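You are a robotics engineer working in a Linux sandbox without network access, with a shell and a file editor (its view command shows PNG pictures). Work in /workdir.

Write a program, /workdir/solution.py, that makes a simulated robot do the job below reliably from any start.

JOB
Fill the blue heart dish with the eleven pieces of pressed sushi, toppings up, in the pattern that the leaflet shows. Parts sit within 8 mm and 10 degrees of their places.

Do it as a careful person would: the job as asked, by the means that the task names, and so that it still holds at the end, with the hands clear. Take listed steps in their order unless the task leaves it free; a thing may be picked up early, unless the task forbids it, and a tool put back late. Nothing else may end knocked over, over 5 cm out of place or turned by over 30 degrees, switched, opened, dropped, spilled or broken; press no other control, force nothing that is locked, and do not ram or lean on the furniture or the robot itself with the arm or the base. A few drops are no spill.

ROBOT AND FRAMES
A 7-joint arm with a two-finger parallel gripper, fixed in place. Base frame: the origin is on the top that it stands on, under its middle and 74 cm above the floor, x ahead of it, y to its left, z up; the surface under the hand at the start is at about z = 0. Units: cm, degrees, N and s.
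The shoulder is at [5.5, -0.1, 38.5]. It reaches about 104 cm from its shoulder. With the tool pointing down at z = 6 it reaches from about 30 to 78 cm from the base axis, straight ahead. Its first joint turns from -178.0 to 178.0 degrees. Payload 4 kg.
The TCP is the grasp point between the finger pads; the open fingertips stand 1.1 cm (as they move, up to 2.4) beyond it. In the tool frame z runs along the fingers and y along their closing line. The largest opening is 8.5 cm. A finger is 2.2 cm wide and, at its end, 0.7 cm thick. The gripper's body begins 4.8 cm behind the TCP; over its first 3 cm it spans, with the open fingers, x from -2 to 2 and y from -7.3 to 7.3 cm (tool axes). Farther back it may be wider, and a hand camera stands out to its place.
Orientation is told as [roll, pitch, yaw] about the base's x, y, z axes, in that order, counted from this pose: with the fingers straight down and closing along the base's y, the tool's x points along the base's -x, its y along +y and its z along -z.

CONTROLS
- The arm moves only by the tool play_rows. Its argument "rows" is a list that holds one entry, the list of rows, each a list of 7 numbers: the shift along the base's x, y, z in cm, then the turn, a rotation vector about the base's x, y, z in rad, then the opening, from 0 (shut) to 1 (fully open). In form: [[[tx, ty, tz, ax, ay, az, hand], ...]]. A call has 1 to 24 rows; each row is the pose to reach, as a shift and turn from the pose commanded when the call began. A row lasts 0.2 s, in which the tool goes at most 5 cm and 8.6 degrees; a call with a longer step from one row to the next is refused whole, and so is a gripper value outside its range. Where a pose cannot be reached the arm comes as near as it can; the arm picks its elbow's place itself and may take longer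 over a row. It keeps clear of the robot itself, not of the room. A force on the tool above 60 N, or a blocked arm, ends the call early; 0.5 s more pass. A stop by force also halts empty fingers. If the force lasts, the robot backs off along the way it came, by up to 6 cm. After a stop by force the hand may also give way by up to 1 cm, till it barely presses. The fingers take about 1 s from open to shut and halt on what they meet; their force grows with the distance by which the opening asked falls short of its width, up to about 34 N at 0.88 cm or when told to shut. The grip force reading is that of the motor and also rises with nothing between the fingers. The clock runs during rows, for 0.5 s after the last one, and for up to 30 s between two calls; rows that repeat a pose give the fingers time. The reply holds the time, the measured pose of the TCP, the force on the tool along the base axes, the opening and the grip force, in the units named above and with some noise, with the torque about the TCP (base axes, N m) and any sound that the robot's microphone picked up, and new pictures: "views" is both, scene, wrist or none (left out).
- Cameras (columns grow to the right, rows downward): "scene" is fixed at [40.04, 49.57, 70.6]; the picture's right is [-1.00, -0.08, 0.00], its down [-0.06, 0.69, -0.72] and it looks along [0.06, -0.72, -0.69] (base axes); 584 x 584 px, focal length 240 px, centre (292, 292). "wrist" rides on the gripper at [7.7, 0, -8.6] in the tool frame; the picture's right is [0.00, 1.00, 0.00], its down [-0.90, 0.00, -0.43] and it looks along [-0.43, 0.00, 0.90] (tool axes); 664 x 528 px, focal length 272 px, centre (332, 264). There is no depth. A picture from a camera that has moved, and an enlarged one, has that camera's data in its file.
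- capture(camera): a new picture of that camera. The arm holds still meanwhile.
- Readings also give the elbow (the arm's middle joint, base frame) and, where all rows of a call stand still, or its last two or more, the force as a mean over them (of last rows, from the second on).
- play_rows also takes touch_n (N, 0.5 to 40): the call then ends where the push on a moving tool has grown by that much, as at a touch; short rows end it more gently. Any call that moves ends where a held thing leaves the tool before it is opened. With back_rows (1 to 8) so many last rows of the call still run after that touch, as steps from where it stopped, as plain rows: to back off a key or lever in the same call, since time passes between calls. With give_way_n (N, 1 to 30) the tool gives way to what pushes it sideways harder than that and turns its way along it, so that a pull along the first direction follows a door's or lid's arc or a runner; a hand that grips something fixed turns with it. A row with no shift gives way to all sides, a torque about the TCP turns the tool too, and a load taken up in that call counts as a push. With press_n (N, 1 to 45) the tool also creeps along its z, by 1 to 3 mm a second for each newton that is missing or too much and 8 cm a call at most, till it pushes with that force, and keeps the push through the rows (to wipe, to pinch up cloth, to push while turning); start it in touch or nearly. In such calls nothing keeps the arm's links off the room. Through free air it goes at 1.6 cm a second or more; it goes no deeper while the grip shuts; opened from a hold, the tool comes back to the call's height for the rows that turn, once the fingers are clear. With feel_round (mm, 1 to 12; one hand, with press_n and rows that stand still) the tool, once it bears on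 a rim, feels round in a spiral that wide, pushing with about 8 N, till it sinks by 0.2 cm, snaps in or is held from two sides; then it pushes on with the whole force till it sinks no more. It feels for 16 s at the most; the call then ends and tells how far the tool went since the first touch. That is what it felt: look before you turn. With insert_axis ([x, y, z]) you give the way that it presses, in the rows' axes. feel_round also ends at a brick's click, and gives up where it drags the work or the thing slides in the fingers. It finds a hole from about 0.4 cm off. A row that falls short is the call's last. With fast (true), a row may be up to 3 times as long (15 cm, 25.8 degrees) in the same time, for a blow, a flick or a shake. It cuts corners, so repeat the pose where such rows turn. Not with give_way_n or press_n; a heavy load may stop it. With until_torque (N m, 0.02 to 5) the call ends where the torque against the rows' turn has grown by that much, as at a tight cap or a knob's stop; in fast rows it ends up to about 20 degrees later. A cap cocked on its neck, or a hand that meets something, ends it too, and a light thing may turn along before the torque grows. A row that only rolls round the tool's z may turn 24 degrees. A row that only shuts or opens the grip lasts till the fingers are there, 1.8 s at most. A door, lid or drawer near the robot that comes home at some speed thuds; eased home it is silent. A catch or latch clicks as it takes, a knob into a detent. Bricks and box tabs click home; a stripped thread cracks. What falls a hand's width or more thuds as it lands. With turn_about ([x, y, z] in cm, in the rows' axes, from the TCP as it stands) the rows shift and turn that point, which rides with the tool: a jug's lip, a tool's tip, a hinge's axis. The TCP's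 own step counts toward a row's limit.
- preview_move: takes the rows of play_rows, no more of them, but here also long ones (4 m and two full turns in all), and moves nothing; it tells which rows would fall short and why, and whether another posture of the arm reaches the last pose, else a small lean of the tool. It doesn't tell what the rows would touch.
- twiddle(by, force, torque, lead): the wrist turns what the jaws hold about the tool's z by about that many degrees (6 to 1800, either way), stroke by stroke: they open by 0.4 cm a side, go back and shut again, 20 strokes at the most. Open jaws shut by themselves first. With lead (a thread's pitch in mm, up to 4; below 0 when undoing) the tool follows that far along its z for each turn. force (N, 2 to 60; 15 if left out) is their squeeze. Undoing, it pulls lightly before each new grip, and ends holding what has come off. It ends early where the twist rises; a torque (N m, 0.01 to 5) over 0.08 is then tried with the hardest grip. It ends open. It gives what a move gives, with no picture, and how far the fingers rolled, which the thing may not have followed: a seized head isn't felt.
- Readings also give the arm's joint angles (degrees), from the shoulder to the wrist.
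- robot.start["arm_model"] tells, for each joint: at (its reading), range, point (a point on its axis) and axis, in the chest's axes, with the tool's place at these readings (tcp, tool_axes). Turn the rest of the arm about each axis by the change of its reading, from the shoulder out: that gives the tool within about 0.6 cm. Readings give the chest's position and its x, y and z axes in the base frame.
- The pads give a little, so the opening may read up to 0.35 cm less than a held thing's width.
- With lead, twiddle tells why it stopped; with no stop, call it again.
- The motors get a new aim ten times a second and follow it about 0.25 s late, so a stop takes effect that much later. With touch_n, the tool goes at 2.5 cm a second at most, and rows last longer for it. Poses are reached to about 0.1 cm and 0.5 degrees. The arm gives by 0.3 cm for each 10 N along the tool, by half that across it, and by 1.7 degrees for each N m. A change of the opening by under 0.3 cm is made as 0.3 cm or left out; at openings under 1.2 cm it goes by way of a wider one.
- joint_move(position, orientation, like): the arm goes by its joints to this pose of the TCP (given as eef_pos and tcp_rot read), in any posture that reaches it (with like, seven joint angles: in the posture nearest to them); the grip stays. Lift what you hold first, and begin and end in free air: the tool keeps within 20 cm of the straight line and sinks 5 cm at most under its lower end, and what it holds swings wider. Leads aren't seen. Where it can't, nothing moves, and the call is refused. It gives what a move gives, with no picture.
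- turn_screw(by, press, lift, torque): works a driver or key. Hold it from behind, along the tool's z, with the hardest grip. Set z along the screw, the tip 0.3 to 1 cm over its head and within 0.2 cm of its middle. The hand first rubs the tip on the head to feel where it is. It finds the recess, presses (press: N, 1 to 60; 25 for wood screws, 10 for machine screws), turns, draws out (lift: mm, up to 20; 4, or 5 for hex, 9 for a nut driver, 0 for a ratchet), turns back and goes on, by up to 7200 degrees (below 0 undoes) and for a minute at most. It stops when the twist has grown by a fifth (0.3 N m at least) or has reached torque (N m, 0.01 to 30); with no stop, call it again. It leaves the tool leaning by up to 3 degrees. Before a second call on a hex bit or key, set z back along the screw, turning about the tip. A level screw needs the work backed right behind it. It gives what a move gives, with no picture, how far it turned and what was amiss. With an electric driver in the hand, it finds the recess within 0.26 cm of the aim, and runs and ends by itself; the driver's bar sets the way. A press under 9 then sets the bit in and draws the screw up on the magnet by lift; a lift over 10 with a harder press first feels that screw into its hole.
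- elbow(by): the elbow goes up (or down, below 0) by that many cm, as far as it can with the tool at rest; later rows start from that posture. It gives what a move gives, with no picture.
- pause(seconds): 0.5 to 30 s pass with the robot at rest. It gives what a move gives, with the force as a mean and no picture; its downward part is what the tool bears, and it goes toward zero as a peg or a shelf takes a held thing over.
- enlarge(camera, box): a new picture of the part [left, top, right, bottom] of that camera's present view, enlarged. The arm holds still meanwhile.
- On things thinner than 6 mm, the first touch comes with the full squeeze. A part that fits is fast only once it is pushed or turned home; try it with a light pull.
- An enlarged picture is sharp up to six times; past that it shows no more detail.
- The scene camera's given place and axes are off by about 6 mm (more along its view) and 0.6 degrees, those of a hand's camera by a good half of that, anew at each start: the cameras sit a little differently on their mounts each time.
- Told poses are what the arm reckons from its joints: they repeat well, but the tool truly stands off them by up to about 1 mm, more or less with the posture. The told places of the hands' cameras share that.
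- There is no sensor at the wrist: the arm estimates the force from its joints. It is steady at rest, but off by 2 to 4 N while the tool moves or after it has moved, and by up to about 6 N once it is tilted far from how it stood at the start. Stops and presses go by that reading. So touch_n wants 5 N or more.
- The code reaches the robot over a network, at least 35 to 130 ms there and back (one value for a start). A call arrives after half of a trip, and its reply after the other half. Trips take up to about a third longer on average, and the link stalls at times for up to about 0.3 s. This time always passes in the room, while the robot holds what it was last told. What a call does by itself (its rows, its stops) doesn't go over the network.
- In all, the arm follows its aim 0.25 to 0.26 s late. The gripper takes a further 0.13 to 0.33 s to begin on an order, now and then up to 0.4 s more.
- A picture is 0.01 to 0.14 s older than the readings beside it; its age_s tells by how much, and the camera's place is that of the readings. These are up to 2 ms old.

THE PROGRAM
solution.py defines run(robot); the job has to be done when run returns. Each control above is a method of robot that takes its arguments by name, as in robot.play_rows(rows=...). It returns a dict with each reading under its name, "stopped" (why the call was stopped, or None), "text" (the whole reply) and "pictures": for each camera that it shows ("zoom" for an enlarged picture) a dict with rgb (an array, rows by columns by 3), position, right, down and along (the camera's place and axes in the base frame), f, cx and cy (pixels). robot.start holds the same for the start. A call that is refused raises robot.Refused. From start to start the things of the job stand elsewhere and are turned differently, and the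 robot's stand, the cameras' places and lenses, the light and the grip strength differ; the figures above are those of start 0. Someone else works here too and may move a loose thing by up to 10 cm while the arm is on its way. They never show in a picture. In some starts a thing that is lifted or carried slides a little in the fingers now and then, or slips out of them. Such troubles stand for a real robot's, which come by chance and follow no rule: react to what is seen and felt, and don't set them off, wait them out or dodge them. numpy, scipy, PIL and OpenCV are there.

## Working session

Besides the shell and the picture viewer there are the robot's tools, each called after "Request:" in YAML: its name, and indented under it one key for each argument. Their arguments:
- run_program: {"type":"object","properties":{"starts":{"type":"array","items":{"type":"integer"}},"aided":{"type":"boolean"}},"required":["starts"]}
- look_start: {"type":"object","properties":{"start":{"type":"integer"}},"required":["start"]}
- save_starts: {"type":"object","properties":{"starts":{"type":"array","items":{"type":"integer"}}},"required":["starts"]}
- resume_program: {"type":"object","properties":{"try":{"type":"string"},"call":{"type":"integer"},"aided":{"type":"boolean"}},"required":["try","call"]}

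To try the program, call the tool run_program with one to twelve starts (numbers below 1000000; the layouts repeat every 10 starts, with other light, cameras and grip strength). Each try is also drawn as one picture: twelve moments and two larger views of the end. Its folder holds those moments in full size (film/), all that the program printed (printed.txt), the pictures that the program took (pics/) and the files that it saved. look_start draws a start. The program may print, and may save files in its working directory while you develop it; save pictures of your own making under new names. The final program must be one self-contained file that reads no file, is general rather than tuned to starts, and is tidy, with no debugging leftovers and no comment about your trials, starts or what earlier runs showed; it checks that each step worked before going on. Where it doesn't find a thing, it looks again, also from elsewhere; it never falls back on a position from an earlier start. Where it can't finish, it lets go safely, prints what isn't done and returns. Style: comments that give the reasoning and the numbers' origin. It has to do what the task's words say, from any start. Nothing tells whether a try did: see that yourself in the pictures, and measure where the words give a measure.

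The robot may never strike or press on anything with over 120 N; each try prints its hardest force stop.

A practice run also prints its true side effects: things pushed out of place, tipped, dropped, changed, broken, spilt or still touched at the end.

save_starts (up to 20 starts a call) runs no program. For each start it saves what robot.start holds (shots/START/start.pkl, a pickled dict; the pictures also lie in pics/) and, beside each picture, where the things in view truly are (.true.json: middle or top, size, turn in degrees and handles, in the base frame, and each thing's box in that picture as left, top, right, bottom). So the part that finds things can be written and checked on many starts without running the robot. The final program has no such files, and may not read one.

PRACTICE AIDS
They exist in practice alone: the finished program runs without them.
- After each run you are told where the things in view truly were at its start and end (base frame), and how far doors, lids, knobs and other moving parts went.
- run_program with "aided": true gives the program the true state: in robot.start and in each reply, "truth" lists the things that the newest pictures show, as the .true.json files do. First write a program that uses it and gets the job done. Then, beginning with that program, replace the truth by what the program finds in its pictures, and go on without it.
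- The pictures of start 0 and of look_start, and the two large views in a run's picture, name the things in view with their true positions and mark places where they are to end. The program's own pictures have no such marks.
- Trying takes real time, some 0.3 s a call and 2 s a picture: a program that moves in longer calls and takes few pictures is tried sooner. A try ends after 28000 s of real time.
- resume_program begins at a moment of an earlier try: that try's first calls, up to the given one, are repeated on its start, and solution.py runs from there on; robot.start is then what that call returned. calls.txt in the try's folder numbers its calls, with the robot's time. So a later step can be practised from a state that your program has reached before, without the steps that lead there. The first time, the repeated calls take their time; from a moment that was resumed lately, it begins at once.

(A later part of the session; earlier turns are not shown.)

View /workdir/runs/060_start502/film.png

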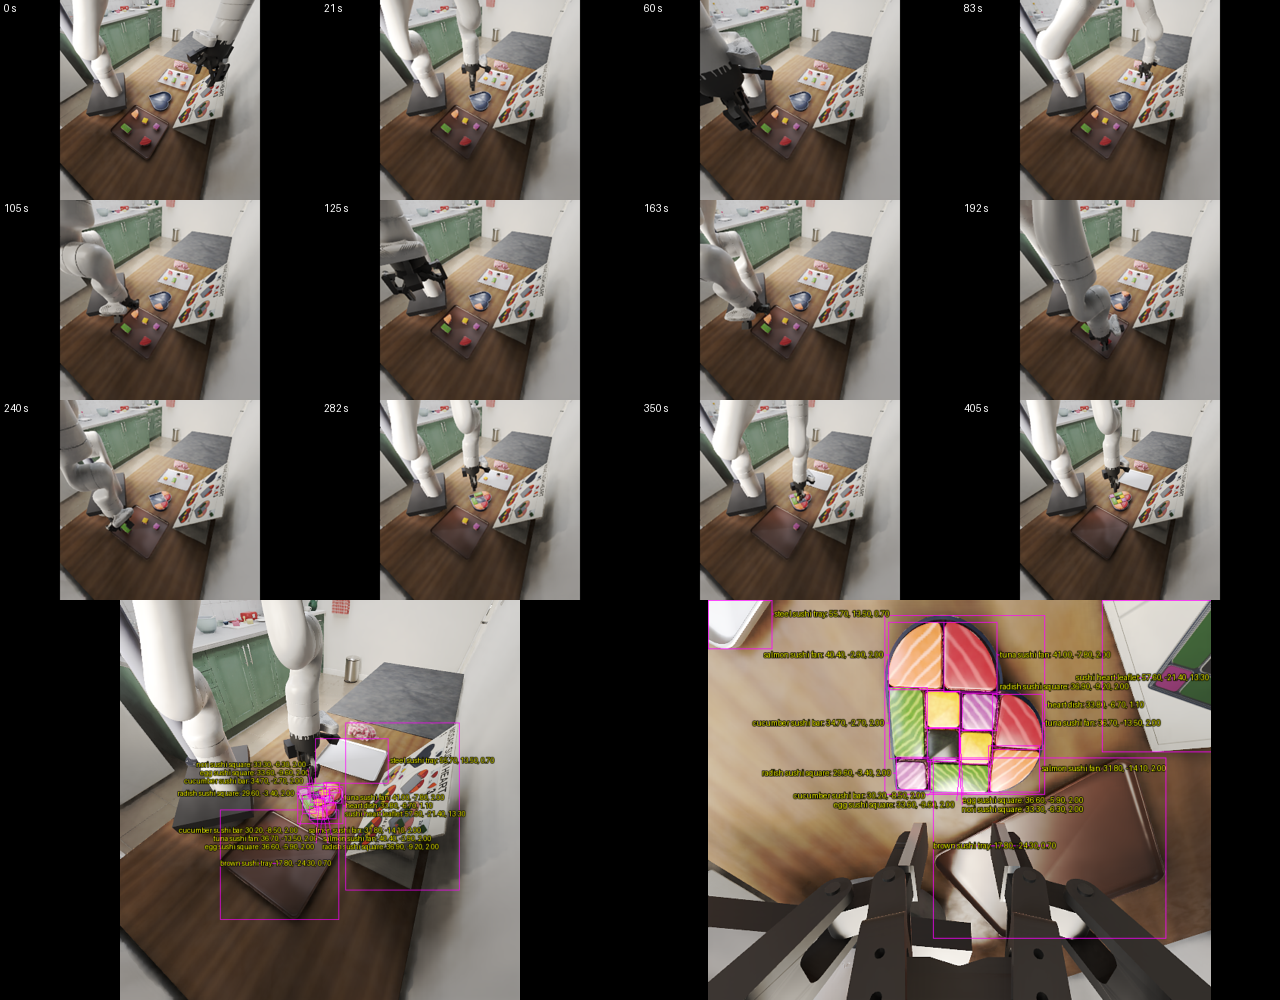

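```bash
cd /workdir && sed -n 1230,1491p solution.py; for s in 500 501 502 503 504 505 506 507 508 509; do echo "== $s"; awk '{printf "%s", ($4=="play_rows"?"r":($4=="capture"?"C":($4=="enlarge"?"Z":($4=="preview_move"?"p":($4=="pause"?"_":"J")))))}' runs/060_start$s/calls.txt; echo; done; ls runs/060_start502/pics | head -20
```

```text
        above = np.array([*xy, hover[2] - 0.1, hover[3] + twist, *hover[4:]])
        arm.go(above, step=1)
        arm.go(at_height(above, hover[2] - down), step=0.6)
        # A piece that has caught on something is pushed up or tilted in the fingers, and the dish
        # may have been moved even now.
        expected = flat(target[:2], held[2] - down, target[3])
        lowered, _ = self.measure(kind, expected, grasp.side)
        fits = lowered is not None and max(lowered[2] - expected[2], np.linalg.norm(lowered[:2] - expected[:2])) < 0.35
        if fits:
            arm.go(arm.tool, arm.tool, gap=HOLD[shape].width + 0.7)
            self.home = None
        arm.go(above, step=1.5)
        return fits

    def set_down(self, *roll):
        """Sets down whatever is in the hand at its home, by touch, takes it on through these poses, and clears it."""
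        if self.home is not None:
            arm, home, self.home = self.arm, self.home, None
            z = max(arm.tool[2], home[2] + 4.5)
            arm.go(at_height(arm.tool, z), drawn_back(home, z - home[2]), drawn_back(home, 2), step=3)
            if arm.go(shifted(home, 0, 0, 0.1), step=0.6, touch_n=8):
                arm.go(*roll, step=2)
            arm.go(arm.tool, arm.tool, gap=min(arm.gap + PLAY, FULL_GAP))
            arm.go(drawn_back(arm.tool, 5), step=2)

    def fill(self):
        """One attempt at the next slot."""
        number, pose = self.choose()
        shape, found = SHAPE[SLOTS[number].kind], self.close_in(number, pose)
        if found is None:
            return
        pose, grasp = found
        tool = tool_for(shape, pose, *grasp[1:4])
        if self.pick(shape, tool, HOLD[shape].width, grasp.depth + 0.5, grasp.depth - 0.6) \
                and self.set_in(number, grasp, grasp.depth - (self.arm.tool[2] - tool[2])):
            aslant = self.arm.look(self.slot_pose(number)[:3], 5)
            self.inspect([*self.filled, number])
            if number in self.filled and not self.is_down(aslant, number):
                del self.filled[number]
        else:
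            self.set_down()
            self.look_at_dish()
        self.failures += 1
        if number in self.filled:
            self.failures = self.hunts[SLOTS[number].kind] = 0

    # -- getting a piece back

    def ring(self, centre):
        """Enlarged views of a place from all round, as far as that is possible near the food."""
        arm, views = self.arm, []
        for out, left, swing in RING[::arm.hand()]:
            xy = within(centre[:2] + turn([out, left], azimuth(centre)), AXIS, FAR)
            arm.travel(arm.over(within(xy, self.nearest_food(xy), ROAM), HIGH, swing), HIGH, step=4.5)
            views.append(arm.look(centre, 8))
        return views

    def hunt(self, kind):
        """The pose of a piece that is not where it should be, and the views of it: sought where it was last
        handled, in the dish, and then all over the table. A likely blob from above gets a closer look."""
        arm, shape, palettes, tried = self.arm, SHAPE[kind], self.palettes(), []
        places, arm.lost_at = arm.lost_at + self.trail[kind] + [self.dish_middle()[:2]], []
        for xy in places + sorted(STATIONS[:12], key=lambda xy: np.linalg.norm(xy - places[0])):
            arm.travel(arm.over(xy, HIGH), HIGH, gap=FULL_GAP, step=4.5)
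            centre = np.r_[xy, TRAY_Z + HEIGHT]
            view = arm.look(centre, 13)
            blobs = cv2.GaussianBlur(evidence(view, palettes, kind, self.known(), centre, 0).max(2), (0, 0),
                                     0.7 * view.scale(centre), borderType=cv2.BORDER_CONSTANT)
            peaks = np.argwhere((blobs == maximum_filter(blobs, int(3 * view.scale(centre)))) & (blobs > 0.15))
            for ray in view.rays(peaks[np.argsort(-blobs[tuple(peaks.T)])][:2, ::-1]):
                centre = view.eye + ray * (centre[2] - view.eye[2]) / ray[2]
                if any(np.linalg.norm(centre - other) < 1.5 for other in tried):
                    continue
                tried.append(centre)
                views = self.ring(centre)
                maps = [evidence(v, palettes, kind, self.known(), centre, 6) for v in views]
                pose, merit = locate(views, maps, shape, centre)
                # Whether it lies level, the edges of its top tell more finely; they also vouch for a bleached one.
                level, support = snap(views, sunk(shape), flat(pose, *pose[2:4]), [0.15, 0.15, 0.15, 3, 0, 0])
                is_level = tilt(pose) < 12 and support > 0.55 + tilt(pose) / 100
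                if merit > (0.1 if is_level and support > SURE else 0.3):
                    return level if is_level else pose, views
        raise GiveUp(f"a {kind} piece is not to be found")

    def measure_neighbours(self, pose, views):
        """Measures the loose pieces beside a fallen one anew, for it may have hit them."""
        for kind, poses in self.loose.items():
            for other in [p for p in poses if np.linalg.norm(p[:2] - pose[:2]) < 7]:
                moved, support = snap(views, sunk(SHAPE[kind]), other, [0.4, 0.4, 0.12, 5, 0, 0])
                if support > 0.45:
                    other[:] = at_height(moved, other[2])

    def clearance(self, tool, width, but=None):
        points = tool[:3] + hand_points(width) @ tool_axes(tool).T
        return (points[:, 2] - self.ground(points[:, :2], but)).min()

    def grips(self, shape, pose):
        """Ways to grip a piece however it lies: cost, tool pose and width. The nearer to its middle the
        pads lie, the less it swings between them, so the tips go as far past that as there is room. But
        a topping that lies underneath would give them a mere corner to hold: they stay above it, on the rice."""
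        by_rice = tilt(pose) > 170
        for at, line, width, cost in LINES[shape]:
            middle, end = place(np.array([[*at, -HEIGHT / 2]]) + [[0, 0, 0], line], pose)
            width -= 2 * OVERHANG * by_rice
            for y, pitch in product(np.outer([1, -1], end - middle) / np.linalg.norm(line), range(-30, 31, 5)):
                heading = azimuth(middle) + wrap(np.degrees(np.arctan2(-y[0], y[1])) - azimuth(middle))
                tips = np.array([*middle, heading, pitch, np.degrees(np.arcsin(y[2].clip(-1, 1)))])
                deepest = HEIGHT / 2 - SLAB - dip(pitch) if by_rice else 0.8
                for past in np.arange(deepest, -0.46, -0.25) if abs(tips[5]) < 40 else ():
                    tool = shifted(tips, *(tool_axes(tips)[:, 2] * (past - fingertip(width))))
                    if self.clearance(tool, width, pose) > 0.15 and self.strain(tool) < 2 * TOO_HARD:
                        awkward = (pitch / 12) ** 2 + (tips[5] / 10) ** 2 + 60 * (deepest - past) ** 2
                        yield cost + self.strain(tool) + awkward, tool, width
                        break

    def relays(self, kind, pose):
        """Ways to take a piece, just as it lies, to a free place on a tray and turn it towards upright there:
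        the grip, its width and the poses of the roll; the best first. What has failed before should not come
        up again and again, so the more searches the piece has needed, the more chance has a say."""
        shape = SHAPE[kind]
        body, frame = place(SKIN[shape].points, pose), place(np.eye(3), pose) - pose[:3]

        def turned(grip, heading, lean):
            """The piece's own axes, as rows."""
            return frame @ tool_axes(grip) @ tool_axes(np.array([0, 0, 0, heading, *lean])).T

        turns, options = [], []
        for cost, grip, width in self.grips(shape, pose):
            cost += RANDOM.exponential(6 * max(0, self.hunts[kind] - 1))
            turns += [(cost + tilt_cost(shape, turned(grip, 0, lean)) + (np.hypot(*lean) / 15) ** 2, grip, width, lean)
                      for lean in LEANS if lean[0] >= -55 or poised(body, grip, (0, 0), 0, lean)[2] > 4]
        turns.sort(key=lambda t: t[0])
        gaps = [(a + b) / 2 for a, b in combinations(self.tray_places, 2) if 9 < np.linalg.norm(a - b) < 14]
        places = [xy for xy in [*self.tray_places, *gaps, pose[:2]]
                  if not self.is_taken(xy, 3.5) and self.dish_room(xy) < -4]
        for (cost, grip, width, lean), xy, swing in product(turns[:60], places, range(-150, 151, 30)):
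            heading, way = azimuth(xy) + swing, np.linalg.norm(xy - pose[:2])
            strain = max(self.strain(np.array([*xy, 4, heading, *part])) for part in (grip[4:], lean))
            axes = turned(grip, heading, lean)
            # Left on its side, it is easiest to stand up with the topping away from the robot.
            cost += 15 * (axes[2, 2] < 0.6) * (1 - axes[2, :2] @ unit(azimuth(xy)))
            if strain < TOO_HARD:
                options.append((cost + strain + 0.1 * way + 20 * (way < 2), axes, grip, width, xy, heading, lean))
        for _, axes, grip, width, xy, heading, lean in sorted(options, key=lambda option: option[0])[:600]:
            roll = [poised(body, grip, xy, heading, part) for part in np.linspace(grip[4:], lean, 6)]
            lands = flat(xy, TRAY_Z + HEIGHT, np.degrees(np.arctan2(axes[0, 1], axes[0, 0])))
            if all(self.clearance(tool, width) > 0 for tool in roll) \
                    and (axes[2, 2] < 0.6 or all(self.plan(lands, k)[0].cost < TOO_HARD for k in self.wanted(kind))):
                yield grip, width, roll

    def relay(self, kind, pose):
        """Takes a piece to a tray and turns it towards upright there. False if there is no way."""
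        arm, strays = self.arm, self.strays
        self.strays = [stray for stray in strays if stray[1] is not pose]
        for grip, width, roll in self.relays(kind, pose):
            ways = [in_reach(drawn_back(grip, 9)), grip, drawn_back(grip, 6), drawn_back(roll[0], 6), roll[0], roll[-1]]
            if arm.reaches(ways, width + PLAY):
                break
        else:
            self.strays = strays
            return False
        self.trail[kind] = [pose[:2]]
        arm.travel(ways[0], 14, gap=width + PLAY)
        if self.pick(SHAPE[kind], grip, width, 3, 0.5):
            self.trail[kind] = list(np.linspace(roll[-1][:2], pose[:2], 3))
            arm.go(shifted(arm.tool, 0, 0, 1.5), step=0.8)
            if arm.go(*ways[2:4], step=3):
                self.home = roll[0]
                self.set_down(*roll[1:])
            self.set_down()
        arm.go(upright(arm.tool, 12))
        return True

    def nudge(self, kind, pose):
        """Pushes a piece that is hemmed in or propped up into the open, with the narrow sides of both
        fingers, whose tips stay over a tray's rim (1.4). False if there is no way."""
        arm, body = self.arm, place(SKIN[SHAPE[kind]].points, pose)
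        middle, options = body.mean(0)[:2], []
        for way in range(0, 360, 15):
            push = NUDGE * unit(way)
            blocked = np.mean([self.ground(body[::3, :2] + k * push, pose) > body[::3, 2] + 0.3 for k in (0.5, 1)])
            crowded = np.mean(self.ground(middle + push + 4 * unit(np.arange(0, 360, 20)), pose) > 1.5)
            # A tray's rim runs some 6 cm outside of the places where the pieces stood: keep off it.
            before, after = cdist([middle, middle + push], self.tray_places).min(1)
            cost = 300 * blocked + 30 * crowded + 3 * (after if before < 7.5 else max(0, 9 - after))
            cost += RANDOM.exponential(2 * self.hunts[kind])
            for heading, pitch, z in product((way, way + 180), range(-30, 31, 15), (1.55, 2.3, 3.3)):
                tips = np.array([*middle, z + dip(pitch), azimuth(middle) + wrap(heading - azimuth(middle)), pitch, 0])
                tool = shifted(tips, *(-tool_axes(tips)[:, 2] * fingertip(PLAY)))
                strain = max(self.strain(shifted(tool, *(k * push), 0)) for k in (-1.5, 0))
                if tips[2] < body[:, 2].max() - 0.6 and strain < TOO_HARD:
                    options.append((cost + strain + abs(pitch) / 3 + 5 * z, tool, np.r_[push, 0, 0, 0, 0]))
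        for _, tool, push in sorted(options, key=lambda option: option[0]):
            behind = (tool - k * push for k in np.arange(0.5, 1.8, 0.08))
            start = next((t for t in behind if self.clearance(t, 0) > 0.15), None)
            if start is None or any(self.clearance(start + k * push, 0, pose) < 0.1 for k in np.linspace(0, 1, 6)):
                continue
            ways = [in_reach(drawn_back(start, 9)), drawn_back(start, 3), start, start + push]
            if arm.reaches(ways, PLAY):
                self.trail[kind] = [middle + push[:2]]
                arm.travel(ways[0], 14, gap=PLAY)
                if arm.go(ways[1], step=2) and arm.go(start, step=1, touch_n=8):
                    arm.go(ways[3], step=0.4, touch_n=7)
                    arm.go(arm.tool - 0.1 * push, step=0.4)
                arm.go(drawn_back(arm.tool, 5), upright(arm.tool, 12), step=2)
                return True
        return False

    def dislodge(self, kind, pose):
        """Where all grips are shallow or lopsided, pushing and gripping take turns; else each fourth try is a push."""
        easy = any(cost < 25 for cost, _, _ in self.grips(SHAPE[kind], pose))
        if self.hunts[kind] % 4 in ((0,) if easy else (1, 3)):
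            return self.nudge(kind, pose) or self.relay(kind, pose)
        return self.relay(kind, pose) or self.nudge(kind, pose)

    def recover(self):
        """Accounts for the missing pieces. One that cannot be fetched as it lies goes back to a tray,
        the topmost first; so nothing is ever set in on top of a stray."""
        for kind in self.missing():
            pose, views = self.hunt(kind)
            self.hunts[kind] += 1
            self.measure_neighbours(pose, views)
            slots = [k for k in self.wanted(kind) if self.in_slot(k, pose) is not None]
            stands = tilt(pose) == 0 and pose[2] < TRAY_Z + HEIGHT + 0.3         # a higher one is propped up
            if slots:
                self.filled[slots[0]] = self.in_slot(slots[0], pose)
            # If fetching it from where it lies keeps failing, every third time it is moved.
            elif stands and self.dish_room(pose[:2]) < -2 and self.hunts[kind] % 3 \
                    and all(self.try_out(pose, k) is not None for k in self.wanted(kind)):
                self.loose[kind].append(pose)
            else:
                self.strays.append((kind, pose))
        strays = sorted(self.strays, key=lambda s: -place(SKIN[SHAPE[s[0]]].points, s[1])[:, 2].mean())
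        if strays and not any(self.dislodge(*stray) for stray in strays):
            raise GiveUp(f"the fingers cannot get at a {strays[0][0]} piece")
        self.strays = []
        self.look_at_dish()

    def work(self):
        views = self.find_dish()
        self.calibrate()
        self.survey(views)
        for _ in range(5 * len(SLOTS)):
            if len(self.filled) == len(SLOTS):
                return
            if self.missing():
                self.recover()
            else:
                self.fill()


def run(robot):
    job = Job(robot)
    try:
        job.work()
    except (GiveUp, robot.Refused) as reason:
        print("Stopped:", reason)
    finally:
        job.set_down()
        job.arm.go(at_height(job.arm.tool, max(job.arm.tool[2], 16)))
    missing = [slot.kind for number, slot in enumerate(SLOTS) if number not in job.filled]
    print("Not in place: " + ", ".join(missing) if missing else "All eleven pieces are in place.")
== 500
rCrCrCrZrZrZrZrZrCrCrCrCprCrZrrr__rrZCrrZCrrZrZprCrZrrrrrZrZrZrZrZrZrZprZprCrZrrr__rrZCrrZCrrZrJZprJCrZrrr__rrZCrrZCrrZrZrZprCrZrrr__rrZCrrZCrrZrZprCrZrrrr__rrZCrrZCrrZrZprCrZrrr__rrZCrrZCrrZrZprCrZrrr__rrZCrrZCrrZrZprCrZrrr__rrZCrrZCrrZrZprCrZrrr__rrZCrrZCrrZrZprCrZrrr__rrZCrrZCrrZrZprCrZrrr__rrZCrrZCrrZrZr
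== 501
rCrCrZrZrZrZrZrCrCrCrCrJCprCrZrrr__rrZCrrZCrrZrZprCrZrrr__rrZCrrZCrrZrZprCrZrrr__rrZCrrZCrrZrZprCrZrrr__rrZCrrZCrrZrZprCrZrrr__rrrZCrrZCrrZrZprCrZrrr__rrZCrrZCrrZrZprCrZrrr__rrZCrrZCrrZrZprCrZrrr__rrZCrrZCrrZrZprCrZrrr__rrZCrrZCrrZrZprCrZrrr__rrZCrrZCrrZrZprCrZrrr__rrZCrrZCrrZrZr
== 502
rCrCrCrZrZrZrZrJZrCrCrCrCrCrJCprCrZrrr__rrZCrrZCrrZrZprCrZrrrrrZrZrZrZrZrJZrZprJZprJCrZrrr__rrZCrrZCrrZrZprCrZrrr__rr__rrZCrrZCrrZrZprCrZrrrr__rrZCrrZCrrZrZprCrZrrr__rrZCrrZCrrZrZprCrZrrr__rrZCrrZCrrZrZprCrZrrr__rrZCrrZCrrZrZprCrZrrr__rrZCrrZCrrZrZprCrZrrr__rrZCrrZCrrZrZprCrZrrr__rrZCrrZCrrZrZprCrZrrr__rrZCrrZCrrZrZr
== 503
rCrCrCrZrZrZrZrZrCrCrCrCrCprrCrZrrr__rrZCrrZCrrZrZprCrZrrr__rrZCrrZCrrZrZprCrZrrr__rrZCrrZCrrZrZprCrZrrr__rrZCrrZCrrZrZprCrZrrr__rrZCrrZCrrZrJJZprCrZrrr__rrZCrrZCrrZrZprCrZrrr__rrZCrrZCrrZrZprJCrZrrr__rrZCrrZCrrZrZprCrZrrr__rrZCrrZCrrZrZprCrZrrr__rrZCrrZCrrZrZprCrZrrr__rrZCrrZCrrZrZr
== 504
rCrCrCrCrZrZrZrZrJZrCprCrZrrr__rrZCrrZCrrZrZprCrZrrr__rrZCrrrZCrrZrZprCrZprCprCrZrrr__rrZCrrZCrrZrZprCrZrrr__rrZCrrZCrrZrZprCrZrrr__rrZCrrZCrrZrZprCrZrrr__rrZCrrZCrrZrZprCrZrrr__rrZCrrZCrrZrZprCrZrrr__rrZCrrZCrrZrZprCrZrrr__rrZCrrZCrrZrZprCrZrrr__rrZCrrZCrrZrZprCrZrrr__rrZCrrZCrrZrZr
== 505
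rCrCrCrZrZrZrZrZrCrCrCrCrCprCrZrrr__rrZCrrZCrrZrZprCrZrrr__rrZCrrZCrrZrZprCrZrrr__rrZCrrZCrrZrZprCrZrrr__rrZCrrZCrrZrZprCrZrrr__rr__rrZCrrZCrrZrZprCrZrrr__rrZCrrZCrrZrZprCrZrrr__rrZCrrZCrrZrZprCrZrrr__rrZCrrZCrrZrZprCrZrrr__rrZCrrZCrrZrZprCrZrrr__rrZCrrZCrrZrZprCrZrrr__rrZCrrZCrrZrZr
== 506
rCrCrZrZrZrZrZrCrCrCrCrCprCrZrrr__rrZCrrZCrrZrZprCrZrrr__rrZCrrZCrrZrZprCrZrrr__rrZCrrZCrrZrZprCrZrrr__rrZCrrZCrrZrZprCrZrrr__rrrZCrrZCrrZrZprCrZrrr__rrZCrrZCrrZrZprCrZrrr__rrZCrrZCrrZrZprCrZrrr__rrZCrrZCrrZrZprCrZrrr__rrZCrrZCrrZrZprCrZrrr__rrZCrrZCrrZrZprCrZrrr__rrZCrrZCrrZrZr
== 507
rCrCrZrZrZrZrZrCrCrCrCrCprCrZrrr__rrZCrrZCrrZrZprCrZrrr__rrZCrrZCrrZrZprCrZrrr__rrZCrrZCrrZrZprCrZrrrr__rrZCrrZCrrZrZprCrZrrr__rrZCrrZCrrZrZprCrZrrr__rrZCrrZCrrZrZprCrZrrr__rrZCrrZCrrZrZprCrZrrr__rrZCrrZCrrZrZprCrZrrr__rrZCrrZCrrZrZprCrZrrr__rrZCrrZCrrZrZprCrZrrr__rrZCrrZCrrZrZr
== 508
rCrCrCrCrZrZrZrZrJZrCprCrZrrr__rrZCrrZCrrZrZprCrZrrr__rrZCrrZCrrZrZprCrZrrr__rrZCrrZCrrZrZprCrZrrr__rr__rrZCrrZCrrZrZprCrZrrr__rrrZCrrZCrrZrZrZrZrZrZrZrZrZprJCrZrrr__rrZCrrZCrrZrZprCrZprCprCrZrrr__rrZCrrZCrrZrZprCrZrrr__rrZCrrZCrrZrZprCrZrrr__rrZCrrZCrrZrZprCrZrrr__rrZCrrZCrrZrZprCrZrrr__rrZCrrZCrrZrZr
== 509
rCrCrZrZrZrZrZrCrCrCrCrCprCrZrrr__rrZCrrZCrrZrZprCrZrrr__rrZCrrZCrrZrZprCrJZrrr__rrZCrrZCrrZrZprCrZrrrr__rrr__rrZCrrZCrrZrZprCrZrrr__rrZCrrZCrrZrZprCrZrrr__rrZCrrZCrrZrZprCrZrrr__rrZCrrZCrrZrZprCrZrrr__rrZCrrZCrrZrZprCrZrrr__rrZCrrZCrrZrZprCrZrrr__rrZCrrZCrrZrZprCrZrrr__rrZCrrZCrrZrZr
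000_scene.json
000_scene.png
000_wrist.json
000_wrist.png
002_wrist.json
002_wrist.png
005_wrist.json
005_wrist.png
007_wrist.json
007_wrist.png
010_zoom.json
010_zoom.png
012_zoom.json
012_zoom.png
014_zoom.json
014_zoom.png
017_zoom.json
017_zoom.png
020_zoom.json
020_zoom.png
```

```bash
cd /workdir && for s in 500 502; do echo "== $s"; sed -n '44,82p' runs/060_start$s/calls.txt | tr '\n' ';'; echo; ls runs/060_start$s/pics | grep png | sed -n 18,42p | tr '\n' ' '; echo; done; echo == 508; sed -n '116,162p' runs/060_start508/calls.txt | tr '\n' ';'; echo; ls runs/060_start508/pics | grep png | sed -n 42,64p | tr '\n' ' '; ls *.py
```

```text
== 500
44 80.5 s play_rows;45 80.5 s enlarge;46 82.1 s play_rows;47 82.2 s enlarge;48 83.0 s preview_move;49 85.9 s play_rows;50 85.9 s capture;51 87.4 s play_rows;52 87.5 s enlarge;53 88.6 s play_rows;54 90.0 s play_rows;55 90.7 s play_rows;56 91.6 s play_rows;57 94.4 s play_rows;58 94.4 s enlarge;59 97.7 s play_rows;60 97.8 s enlarge;61 101.2 s play_rows;62 101.2 s enlarge;63 103.0 s play_rows;64 103.1 s enlarge;65 105.9 s play_rows;66 105.9 s enlarge;67 108.7 s play_rows;68 108.7 s enlarge;69 110.7 s play_rows;70 110.7 s enlarge;71 123.3 s preview_move;72 124.8 s play_rows;73 124.9 s enlarge;74 125.4 s preview_move;75 130.3 s play_rows;76 130.4 s capture;77 132.6 s play_rows;78 132.6 s enlarge;79 133.7 s play_rows;80 135.1 s play_rows;81 136.2 s play_rows;82 137.3 s pause;
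046_wrist.png 050_zoom.png 051_wrist.png 054_zoom.png 056_zoom.png 060_wrist.png 062_zoom.png 070_zoom.png 072_zoom.png 075_zoom.png 077_zoom.png 079_zoom.png 082_zoom.png 084_zoom.png 088_zoom.png 092_wrist.png 094_zoom.png 103_zoom.png 104_wrist.png 108_zoom.png 109_wrist.png 112_zoom.png 116_zoom.png 120_wrist.png 122_zoom.png 
== 502
44 93.2 s capture;45 94.0 s play_rows;46 95.8 s play_rows;47 95.8 s enlarge;48 96.1 s capture;49 97.5 s play_rows;50 99.4 s play_rows;51 99.5 s enlarge;52 101.2 s play_rows;53 101.2 s enlarge;54 102.0 s preview_move;55 105.0 s play_rows;56 105.0 s capture;57 106.5 s play_rows;58 106.6 s enlarge;59 107.9 s play_rows;60 109.2 s play_rows;61 109.9 s play_rows;62 110.9 s play_rows;63 113.5 s play_rows;64 113.6 s enlarge;65 116.7 s play_rows;66 116.7 s enlarge;67 120.2 s play_rows;68 120.2 s enlarge;69 122.5 s play_rows;70 122.5 s enlarge;71 125.3 s play_rows;72 125.3 s enlarge;73 128.1 s play_rows;74 130.7 s elbow;75 130.7 s enlarge;76 132.7 s play_rows;77 132.7 s enlarge;78 145.6 s preview_move;79 147.2 s play_rows;80 154.8 s joint_move;81 154.8 s enlarge;82 155.2 s preview_move;
045_zoom.png 054_zoom.png 055_wrist.png 059_zoom.png 060_wrist.png 064_zoom.png 066_zoom.png 070_wrist.png 072_zoom.png 079_zoom.png 081_zoom.png 084_zoom.png 086_zoom.png 089_zoom.png 092_zoom.png 095_zoom.png 101_zoom.png 106_wrist.png 108_zoom.png 117_zoom.png 118_wrist.png 121_zoom.png 122_wrist.png 126_zoom.png 128_zoom.png 
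== 508
116 146.5 s play_rows;117 146.6 s enlarge;118 148.5 s preview_move;119 150.9 s play_rows;120 150.9 s capture;121 152.2 s play_rows;122 152.3 s enlarge;123 153.4 s play_rows;124 154.8 s play_rows;125 156.2 s play_rows;126 157.2 s pause;127 158.3 s pause;128 159.1 s play_rows;129 163.1 s play_rows;130 163.9 s play_rows;131 163.9 s enlarge;132 164.2 s capture;133 165.2 s play_rows;134 166.9 s play_rows;135 167.0 s enlarge;136 167.2 s capture;137 168.7 s play_rows;138 169.8 s play_rows;139 169.9 s enlarge;140 171.3 s play_rows;141 171.3 s enlarge;142 173.7 s play_rows;143 173.7 s enlarge;144 176.5 s play_rows;145 176.6 s enlarge;146 179.1 s play_rows;147 179.1 s enlarge;148 182.7 s play_rows;149 182.7 s enlarge;150 185.5 s play_rows;151 185.6 s enlarge;152 188.1 s play_rows;153 188.2 s enlarge;154 202.1 s play_rows;155 202.1 s enlarge;156 202.8 s preview_move;157 207.9 s play_rows;158 209.8 s elbow;159 209.9 s capture;160 211.2 s play_rows;161 211.2 s enlarge;162 212.2 s play_rows;
133_wrist.png 136_zoom.png 138_zoom.png 142_wrist.png 144_zoom.png 154_zoom.png 155_wrist.png 159_zoom.png 160_wrist.png 163_zoom.png 165_zoom.png 167_zoom.png 170_zoom.png 172_zoom.png 174_zoom.png 176_zoom.png 179_zoom.png 182_zoom.png 186_wrist.png 188_zoom.png 197_zoom.png 198_wrist.png 201_zoom.png aided.py
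an.py
armlib.py
base.py
bump.py
data.py
debug.py
devlib.py
draw.py
drops.py
ev1.py
ev2.py
ev3.py
ev4.py
ev5.py
ev7.py
ev8.py
ev9.py
exp.py
exp2.py
exp3.py
flip.py
flip2.py
geo1.py
job.py
job_v1.py
job_v10.py
job_v2.py
job_v3.py
job_v4.py
job_v5.py
job_v6.py
job_v7.py
job_v8.py
job_v9.py
meas.py
mkcases.py
mont.py
off.py
res136.py
slips.py
solution.py
solution_047.py
solution_054.py
solution_058.py
solution_060.py
st.py
stray.py
t1.py
t10.py
t11.py
t12.py
t13.py
t14.py
t14b.py
t15.py
t16.py
t17.py
t18.py
t18b.py
t19.py
t2.py
t20.py
t21.py
t22.py
t23.py
t24.py
t25.py
t26.py
t27.py
t28.py
t29.py
t3.py
t30.py
t31.py
t32.py
t33.py
t34.py
t35.py
t36.py
t37.py
t38.py
t39.py
t4.py
t40.py
t41.py
t42.py
t43.py
t44.py
t45.py
t46.py
t47.py
t48.py
t49.py
t5.py
t50.py
t51.py
t52.py
t53.py
t54.py
t55.py
t6.py
t7.py
t8.py
t9.py
tall.py
tumble.py
vision.py
vision_v1.py
vision_v10.py
vision_v3.py
vision_v8.py
vision_v9.py
```

```bash
cd /workdir && cat > /tmp/m60.py <<'EOF'
from PIL import Image, ImageDraw
import sys
def sheet(start, names, out):
    W=400; H=330
    im=Image.new('RGB',(W*4,H*((len(names)+3)//4)))
    for k,n in enumerate(names):
        p=Image.open(f'runs/060_start{start}/pics/{n}.png').convert('RGB'); p.thumbnail((W,H))
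        ImageDraw.Draw(p).text((4,4),f'{start} {n}',fill=(0,255,255))
        im.paste(p,(W*(k%4),H*(k//4)))
    im.save(out)
sheet(500,['060_wrist','062_zoom','070_zoom','072_zoom','075_zoom','088_zoom','092_wrist','094_zoom'],'/tmp/s500.png')
sheet(502,['070_wrist','072_zoom','079_zoom','081_zoom','084_zoom','101_zoom','106_wrist','108_zoom'],'/tmp/s502.png')
sheet(508,['144_zoom','154_zoom','159_zoom','163_zoom','165_zoom','167_zoom','170_zoom','182_zoom'],'/tmp/s508.png')
EOF
python3 /tmp/m60.py
```

```text
(no output)
```

View /tmp/s500.png

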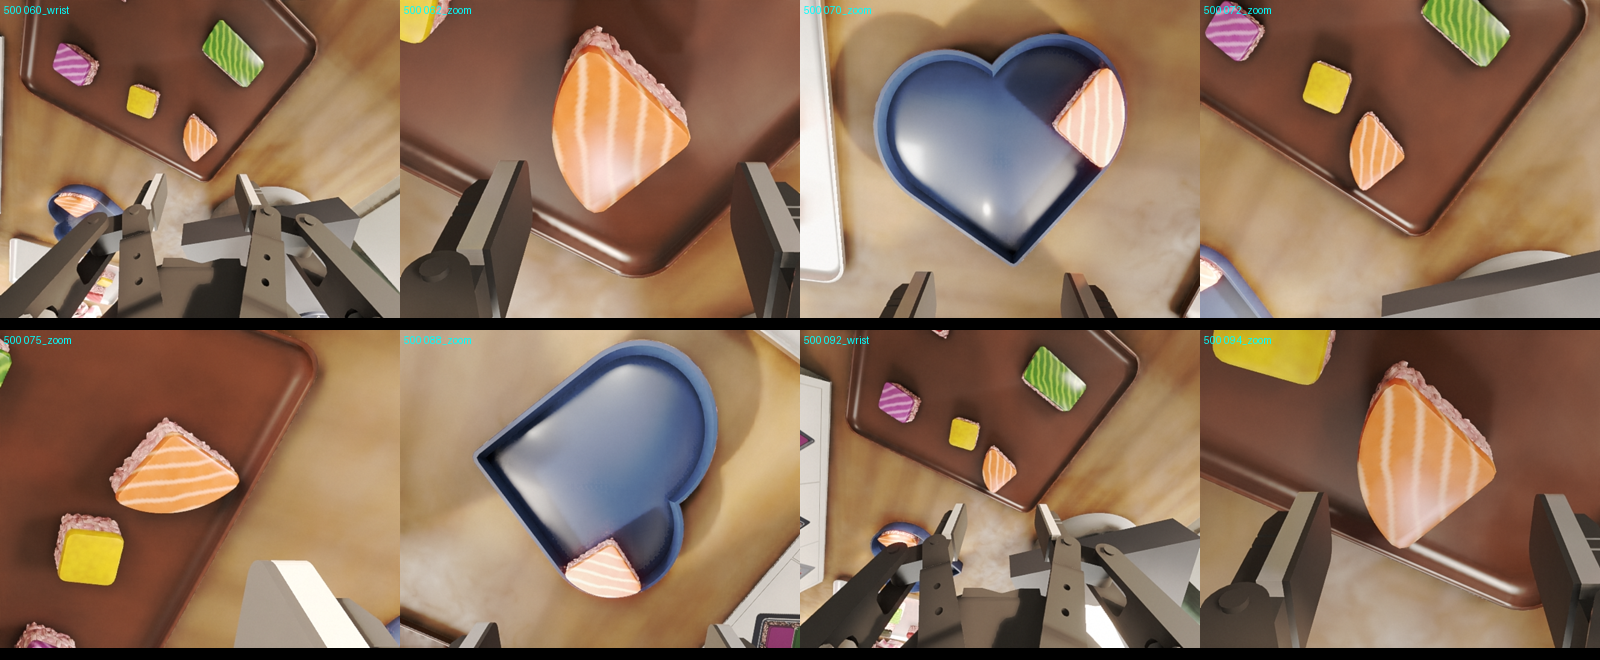

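View /tmp/s502.png

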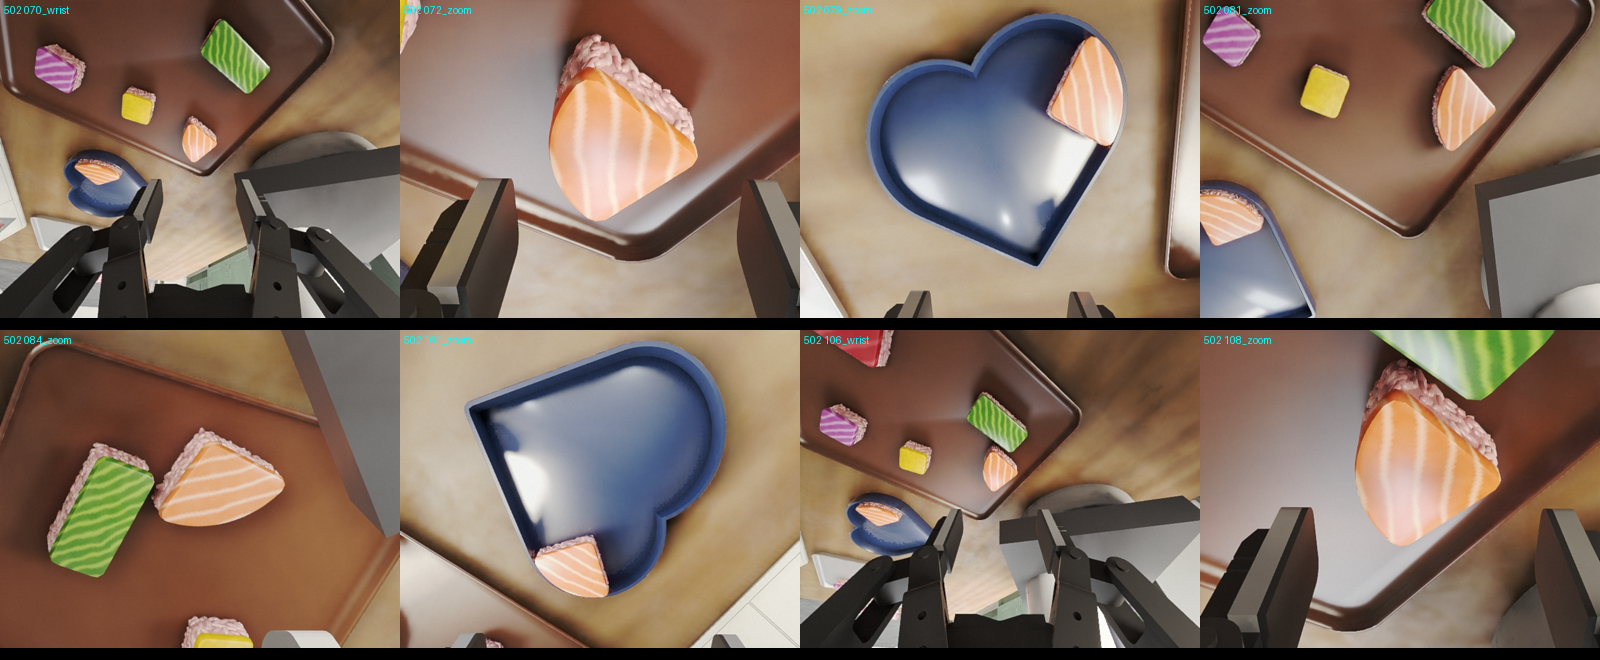

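View /tmp/s508.png

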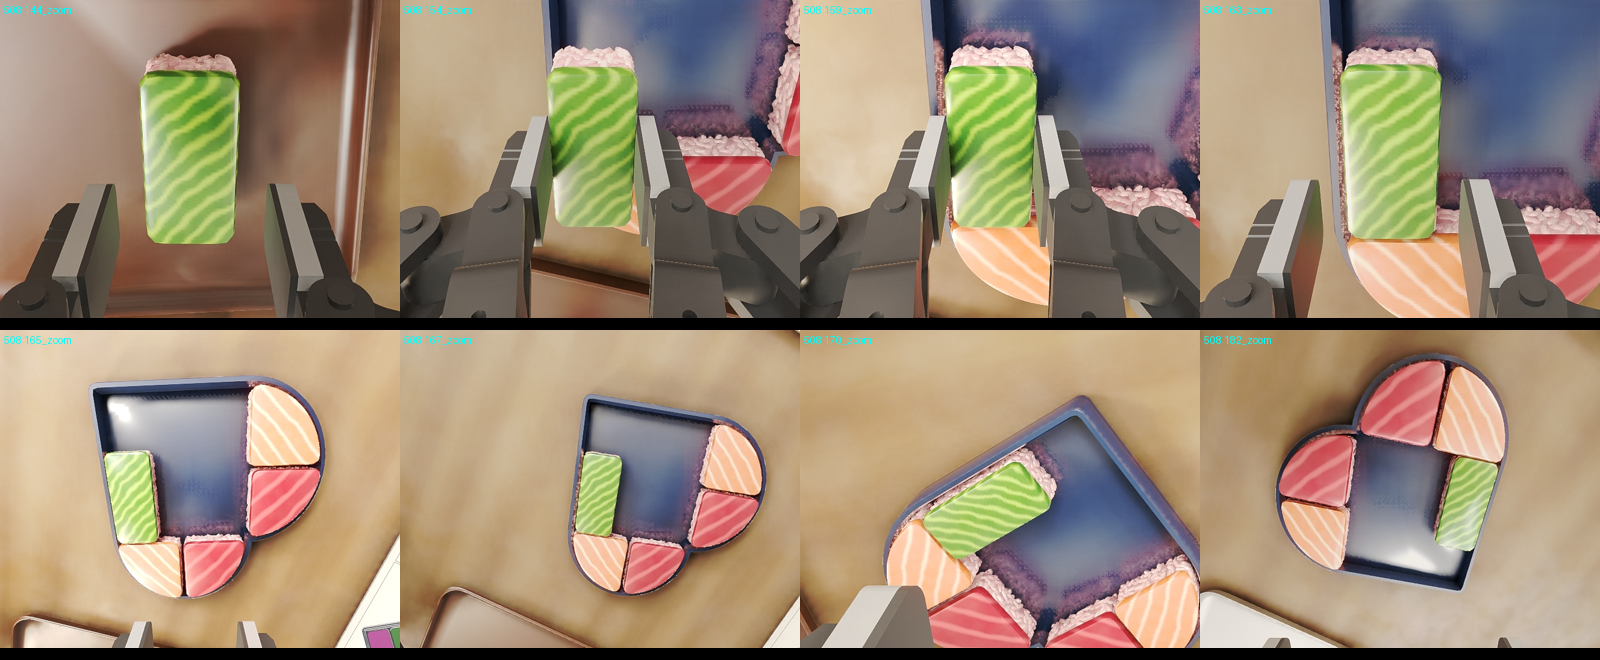

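```bash
cd /workdir && cat > solution.py <<'EOF'
def run(robot):
    print(robot.start.get("text"))
    print("stopped:", robot.start.get("stopped"))
    r = robot.capture(camera="wrist")
    t = r.get("truth")
    print(str(t)[:3000])
EOF
```

```text
(no output)
```

Request:
resume_program:
  try: "060_start502"
  call: 60
  aided: true

```text
start 502: the program ran to its end; ended at 109 s after 1 calls; force stops 0; side effects: mo salmon is still touched; picture: runs/061_start502/film.png
truly, at the start (base frame, cm): heart dish middle [33.8, -6.7, 1.1], turned -128.0 degrees; salmon sushi fan middle [58.1, 4.0, 1.6], turned -123.0 degrees; salmon sushi fan middle [16.6, -15.1, 1.6], turned -57.0 degrees; tuna sushi fan middle [19.4, -34.0, 1.6], turned -137.0 degrees; tuna sushi fan middle [53.7, 22.4, 1.6], turned -38.0 degrees; cucumber sushi bar middle [52.4, 10.4, 1.6], turned -129.0 degrees; cucumber sushi bar middle [9.9, -23.4, 1.6], turned -51.0 degrees; radish sushi square middle [65.1, 11.9, 1.6], turned -125.0 degrees; radish sushi square middle [27.0, -26.9, 1.6], turned -143.0 degrees; egg sushi square middle [46.3, 15.1, 1.6], turned -143.0 degrees; egg sushi square middle [21.3, -21.5, 1.6], turned -125.0 degrees; nori sushi square middle [59.5, 17.4, 1.6], turned -130.0 degrees; sushi heart leaflet middle [57.6, -21.4, 13.3], turned -134.0 degrees; brown sushi tray middle [17.8, -24.3, 0.7], turned -137.0 degrees
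truly, at the end (base frame, cm): heart dish middle [33.8, -6.7, 1.1], turned -128.0 degrees; salmon sushi fan middle [31.8, -14.1, 2.0], turned -173.0 degrees; salmon sushi fan middle [11.9, -17.6, 1.5], turned -58.0 degrees; tuna sushi fan middle [19.4, -34.0, 1.6], turned -137.0 degrees; tuna sushi fan middle [53.7, 22.4, 1.6], turned -38.0 degrees; cucumber sushi bar middle [52.4, 10.4, 1.6], turned -129.0 degrees; cucumber sushi bar middle [9.9, -23.4, 1.6], turned -51.0 degrees; radish sushi square middle [65.1, 11.9, 1.6], turned -125.0 degrees; radish sushi square middle [27.0, -26.9, 1.6], turned -143.0 degrees; egg sushi square middle [46.3, 15.1, 1.6], turned -143.0 degrees; egg sushi square middle [21.3, -21.5, 1.6], turned -125.0 degrees; nori sushi square middle [59.5, 17.4, 1.6], turned -130.0 degrees; brown sushi tray middle [17.8, -24.3, 0.7], turned -137.0 degrees; sushi heart leaflet middle [57.6, -21.4, 13.3], turned -134.0 degrees
: 5.55
grasp_force: 0.4
joint angles: [-79.2, 51.5, -9.4, 142.5, -61.1, 0.5, 31.1]
elbow: [11.6, -32.41, 64.7]
joints allow a turn about the tool's z of: [10.0, -120.0]
chest position: [-0.02, -0.01, 38.47]
chest axes: [[1.0, 0.0, 0.0], [0.0, 1.0, 0.0], [0.0, 0.0, 1.0]]
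stopped in row 3: the force on the tool changed by as much as was asked; the commanded pose now lies on the row's line, as far along as the tool got
stopped: stopped in row 3: the force on the tool changed by as much as was asked; the commanded pose now lies on the row's line, as far along as the tool got
[{'name': 'heart dish', 'centre': [33.8, -6.7, 1.1], 'size': [18.0, 16.8, 2.1], 'yaw': -128.0, 'tilt': 0, 'foot_top_z': [0.0, 2.1]}, {'name': 'salmon sushi fan', 'centre': [31.8, -14.1, 2.0], 'size': [4.7, 4.7, 2.3], 'yaw': -173.0, 'tilt': 0, 'foot_top_z': [0.8, 3.1]}, {'name': 'salmon sushi fan', 'centre': [11.9, -17.6, 1.5], 'size': [4.7, 4.7, 2.3], 'yaw': -58.0, 'tilt': 0, 'foot_top_z': [0.3, 2.6]}, {'name': 'tuna sushi fan', 'centre': [19.4, -34.0, 1.6], 'size': [4.7, 4.7, 2.3], 'yaw': -137.0, 'tilt': 0, 'foot_top_z': [0.4, 2.7]}, {'name': 'tuna sushi fan', 'centre': [53.7, 22.4, 1.6], 'size': [4.7, 4.7, 2.3], 'yaw': -38.0, 'tilt': 0, 'foot_top_z': [0.4, 2.7]}, {'name': 'cucumber sushi bar', 'centre': [52.4, 10.4, 1.6], 'size': [6.4, 3.1, 2.3], 'yaw': -129.0, 'tilt': 0, 'foot_top_z': [0.4, 2.7]}, {'name': 'cucumber sushi bar', 'centre': [9.9, -23.4, 1.6], 'size': [6.4, 3.1, 2.3], 'yaw': -51.0, 'tilt': 0, 'foot_top_z': [0.4, 2.7]}, {'name': 'radish sushi square', 'centre': [65.1, 11.9, 1.6], 'size': [3.1, 3.1, 2.3], 'yaw': -125.0, 'tilt': 0, 'foot_top_z': [0.4, 2.7]}, {'name': 'radish sushi square', 'centre': [27.0, -26.9, 1.6], 'size': [3.1, 3.1, 2.3], 'yaw': -143.0, 'tilt': 0, 'foot_top_z': [0.4, 2.7]}, {'name': 'egg sushi square', 'centre': [46.3, 15.1, 1.6], 'size': [3.1, 3.1, 2.3], 'yaw': -143.0, 'tilt': 0, 'foot_top_z': [0.4, 2.7]}, {'name': 'egg sushi square', 'centre': [21.3, -21.5, 1.6], 'size': [3.1, 3.1, 2.3], 'yaw': -125.0, 'tilt': 0, 'foot_top_z': [0.4,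 2.7]}, {'name': 'nori sushi square', 'centre': [59.5, 17.4, 1.6], 'size': [3.1, 3.1, 2.3], 'yaw': -130.0, 'tilt': 0, 'foot_top_z': [0.4, 2.7]}, {'name': 'brown sushi tray', 'centre': [17.8, -24.3, 0.7], 'size': [23.0, 28.0, 1.3], 'yaw': -137.0, 'tilt': 0, 'foot_top_z': [0.0, 1.3]}, {'name': 'sushi heart leaflet', 'centre': [57.6, -21.4, 13.3], 'size': [42.0, 19.3, 26.5], 'yaw': -134.0, 'tilt': 0, 'foot_top_z': [0.0, 26.5]}]
```

Request:
resume_program:
  try: "060_start502"
  call: 59
  aided: true

```text
start 502: the program ran to its end; ended at 108 s after 1 calls; force stops 0; side effects: none; picture: runs/062_start502/film.png
truly, at the start (base frame, cm): heart dish middle [33.8, -6.7, 1.1], turned -128.0 degrees; salmon sushi fan middle [58.1, 4.0, 1.6], turned -123.0 degrees; salmon sushi fan middle [16.6, -15.1, 1.6], turned -57.0 degrees; tuna sushi fan middle [19.4, -34.0, 1.6], turned -137.0 degrees; tuna sushi fan middle [53.7, 22.4, 1.6], turned -38.0 degrees; cucumber sushi bar middle [52.4, 10.4, 1.6], turned -129.0 degrees; cucumber sushi bar middle [9.9, -23.4, 1.6], turned -51.0 degrees; radish sushi square middle [65.1, 11.9, 1.6], turned -125.0 degrees; radish sushi square middle [27.0, -26.9, 1.6], turned -143.0 degrees; egg sushi square middle [46.3, 15.1, 1.6], turned -143.0 degrees; egg sushi square middle [21.3, -21.5, 1.6], turned -125.0 degrees; nori sushi square middle [59.5, 17.4, 1.6], turned -130.0 degrees; sushi heart leaflet middle [57.6, -21.4, 13.3], turned -134.0 degrees; brown sushi tray middle [17.8, -24.3, 0.7], turned -137.0 degrees
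truly, at the end (base frame, cm): heart dish middle [33.8, -6.7, 1.1], turned -128.0 degrees; salmon sushi fan middle [31.8, -14.1, 2.0], turned -173.0 degrees; salmon sushi fan middle [11.9, -17.7, 1.6], turned -58.0 degrees; tuna sushi fan middle [19.4, -34.0, 1.6], turned -137.0 degrees; tuna sushi fan middle [53.7, 22.4, 1.6], turned -38.0 degrees; cucumber sushi bar middle [52.4, 10.4, 1.6], turned -129.0 degrees; cucumber sushi bar middle [9.9, -23.4, 1.6], turned -51.0 degrees; radish sushi square middle [65.1, 11.9, 1.6], turned -125.0 degrees; radish sushi square middle [27.0, -26.9, 1.6], turned -143.0 degrees; egg sushi square middle [46.3, 15.1, 1.6], turned -143.0 degrees; egg sushi square middle [21.3, -21.5, 1.6], turned -125.0 degrees; nori sushi square middle [59.5, 17.4, 1.6], turned -130.0 degrees; brown sushi tray middle [17.8, -24.3, 0.7], turned -137.0 degrees; sushi heart leaflet middle [57.6, -21.4, 13.3], turned -134.0 degrees
t: 107.9
eef_pos: [15.61, -15.95, 5.4]
tcp_rot: [0.1, -15.9, 77.6]
wrist_force: [0.3, -1.6, 0.0]
torque: [0.19, 0.04, -0.06]
finger_gap: 5.55
grasp_force: 0.2
joint angles: [-76.5, 49.6, -5.6, 142.4, -60.4, 4.0, 30.7]
elbow: [12.9, -31.21, 65.8]
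joints allow a turn about the tool's z of: [10.0, -120.0]
chest position: [-0.02, -0.01, 38.47]
chest axes: [[1.0, 0.0, 0.0], [0.0, 1.0, 0.0], [0.0, 0.0, 1.0]]
stopped: None
[{'name': 'heart dish', 'centre': [33.8, -6.7, 1.1], 'size': [18.0, 16.8, 2.1], 'yaw': -128.0, 'tilt': 0, 'foot_top_z': [0.0, 2.1]}, {'name': 'salmon sushi fan', 'centre': [31.8, -14.1, 2.0], 'size': [4.7, 4.7, 2.3], 'yaw': -173.0, 'tilt': 0, 'foot_top_z': [0.8, 3.1]}, {'name': 'salmon sushi fan', 'centre': [11.9, -17.7, 1.6], 'size': [4.7, 4.7, 2.3], 'yaw': -58.0, 'tilt': 0, 'foot_top_z': [0.4, 2.7]}, {'name': 'tuna sushi fan', 'centre': [19.4, -34.0, 1.6], 'size': [4.7, 4.7, 2.3], 'yaw': -137.0, 'tilt': 0, 'foot_top_z': [0.4, 2.7]}, {'name': 'tuna sushi fan', 'centre': [53.7, 22.4, 1.6], 'size': [4.7, 4.7, 2.3], 'yaw': -38.0, 'tilt': 0, 'foot_top_z': [0.4, 2.7]}, {'name': 'cucumber sushi bar', 'centre': [52.4, 10.4, 1.6], 'size': [6.4, 3.1, 2.3], 'yaw': -129.0, 'tilt': 0, 'foot_top_z': [0.4, 2.7]}, {'name': 'cucumber sushi bar', 'centre': [9.9, -23.4, 1.6], 'size': [6.4, 3.1, 2.3], 'yaw': -51.0, 'tilt': 0, 'foot_top_z': [0.4, 2.7]}, {'name': 'radish sushi square', 'centre': [65.1, 11.9, 1.6], 'size': [3.1, 3.1, 2.3], 'yaw': -125.0, 'tilt': 0, 'foot_top_z': [0.4, 2.7]}, {'name': 'radish sushi square', 'centre': [27.0, -26.9, 1.6], 'size': [3.1, 3.1, 2.3], 'yaw': -143.0, 'tilt': 0, 'foot_top_z': [0.4, 2.7]}, {'name': 'egg sushi square', 'centre': [46.3, 15.1, 1.6], 'size': [3.1, 3.1, 2.3], 'yaw': -143.0, 'tilt': 0, 'foot_top_z': [0.4, 2.7]}, {'name': 'egg sushi square', 'centre': [21.3, -21.5, 1.6], 'size': [3.1, 3.1, 2.3], 'yaw': -125.0, 'tilt': 0, 'foot_top_z': [0.4, 2.7]}, {'name': 'nori sushi square', 'centre': [59.5, 17.4, 1.6], 'size': [3.1, 3.1, 2.3], 'yaw': -130.0, 'tilt': 0, 'foot_top_z': [0.4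, 2.7]}, {'name': 'brown sushi tray', 'centre': [17.8, -24.3, 0.7], 'size': [23.0, 28.0, 1.3], 'yaw': -137.0, 'tilt': 0, 'foot_top_z': [0.0, 1.3]}, {'name': 'sushi heart leaflet', 'centre': [57.6, -21.4, 13.3], 'size': [42.0, 19.3, 26.5], 'yaw': -134.0, 'tilt': 0, 'foot_top_z': [0.0, 26.5]}]
```

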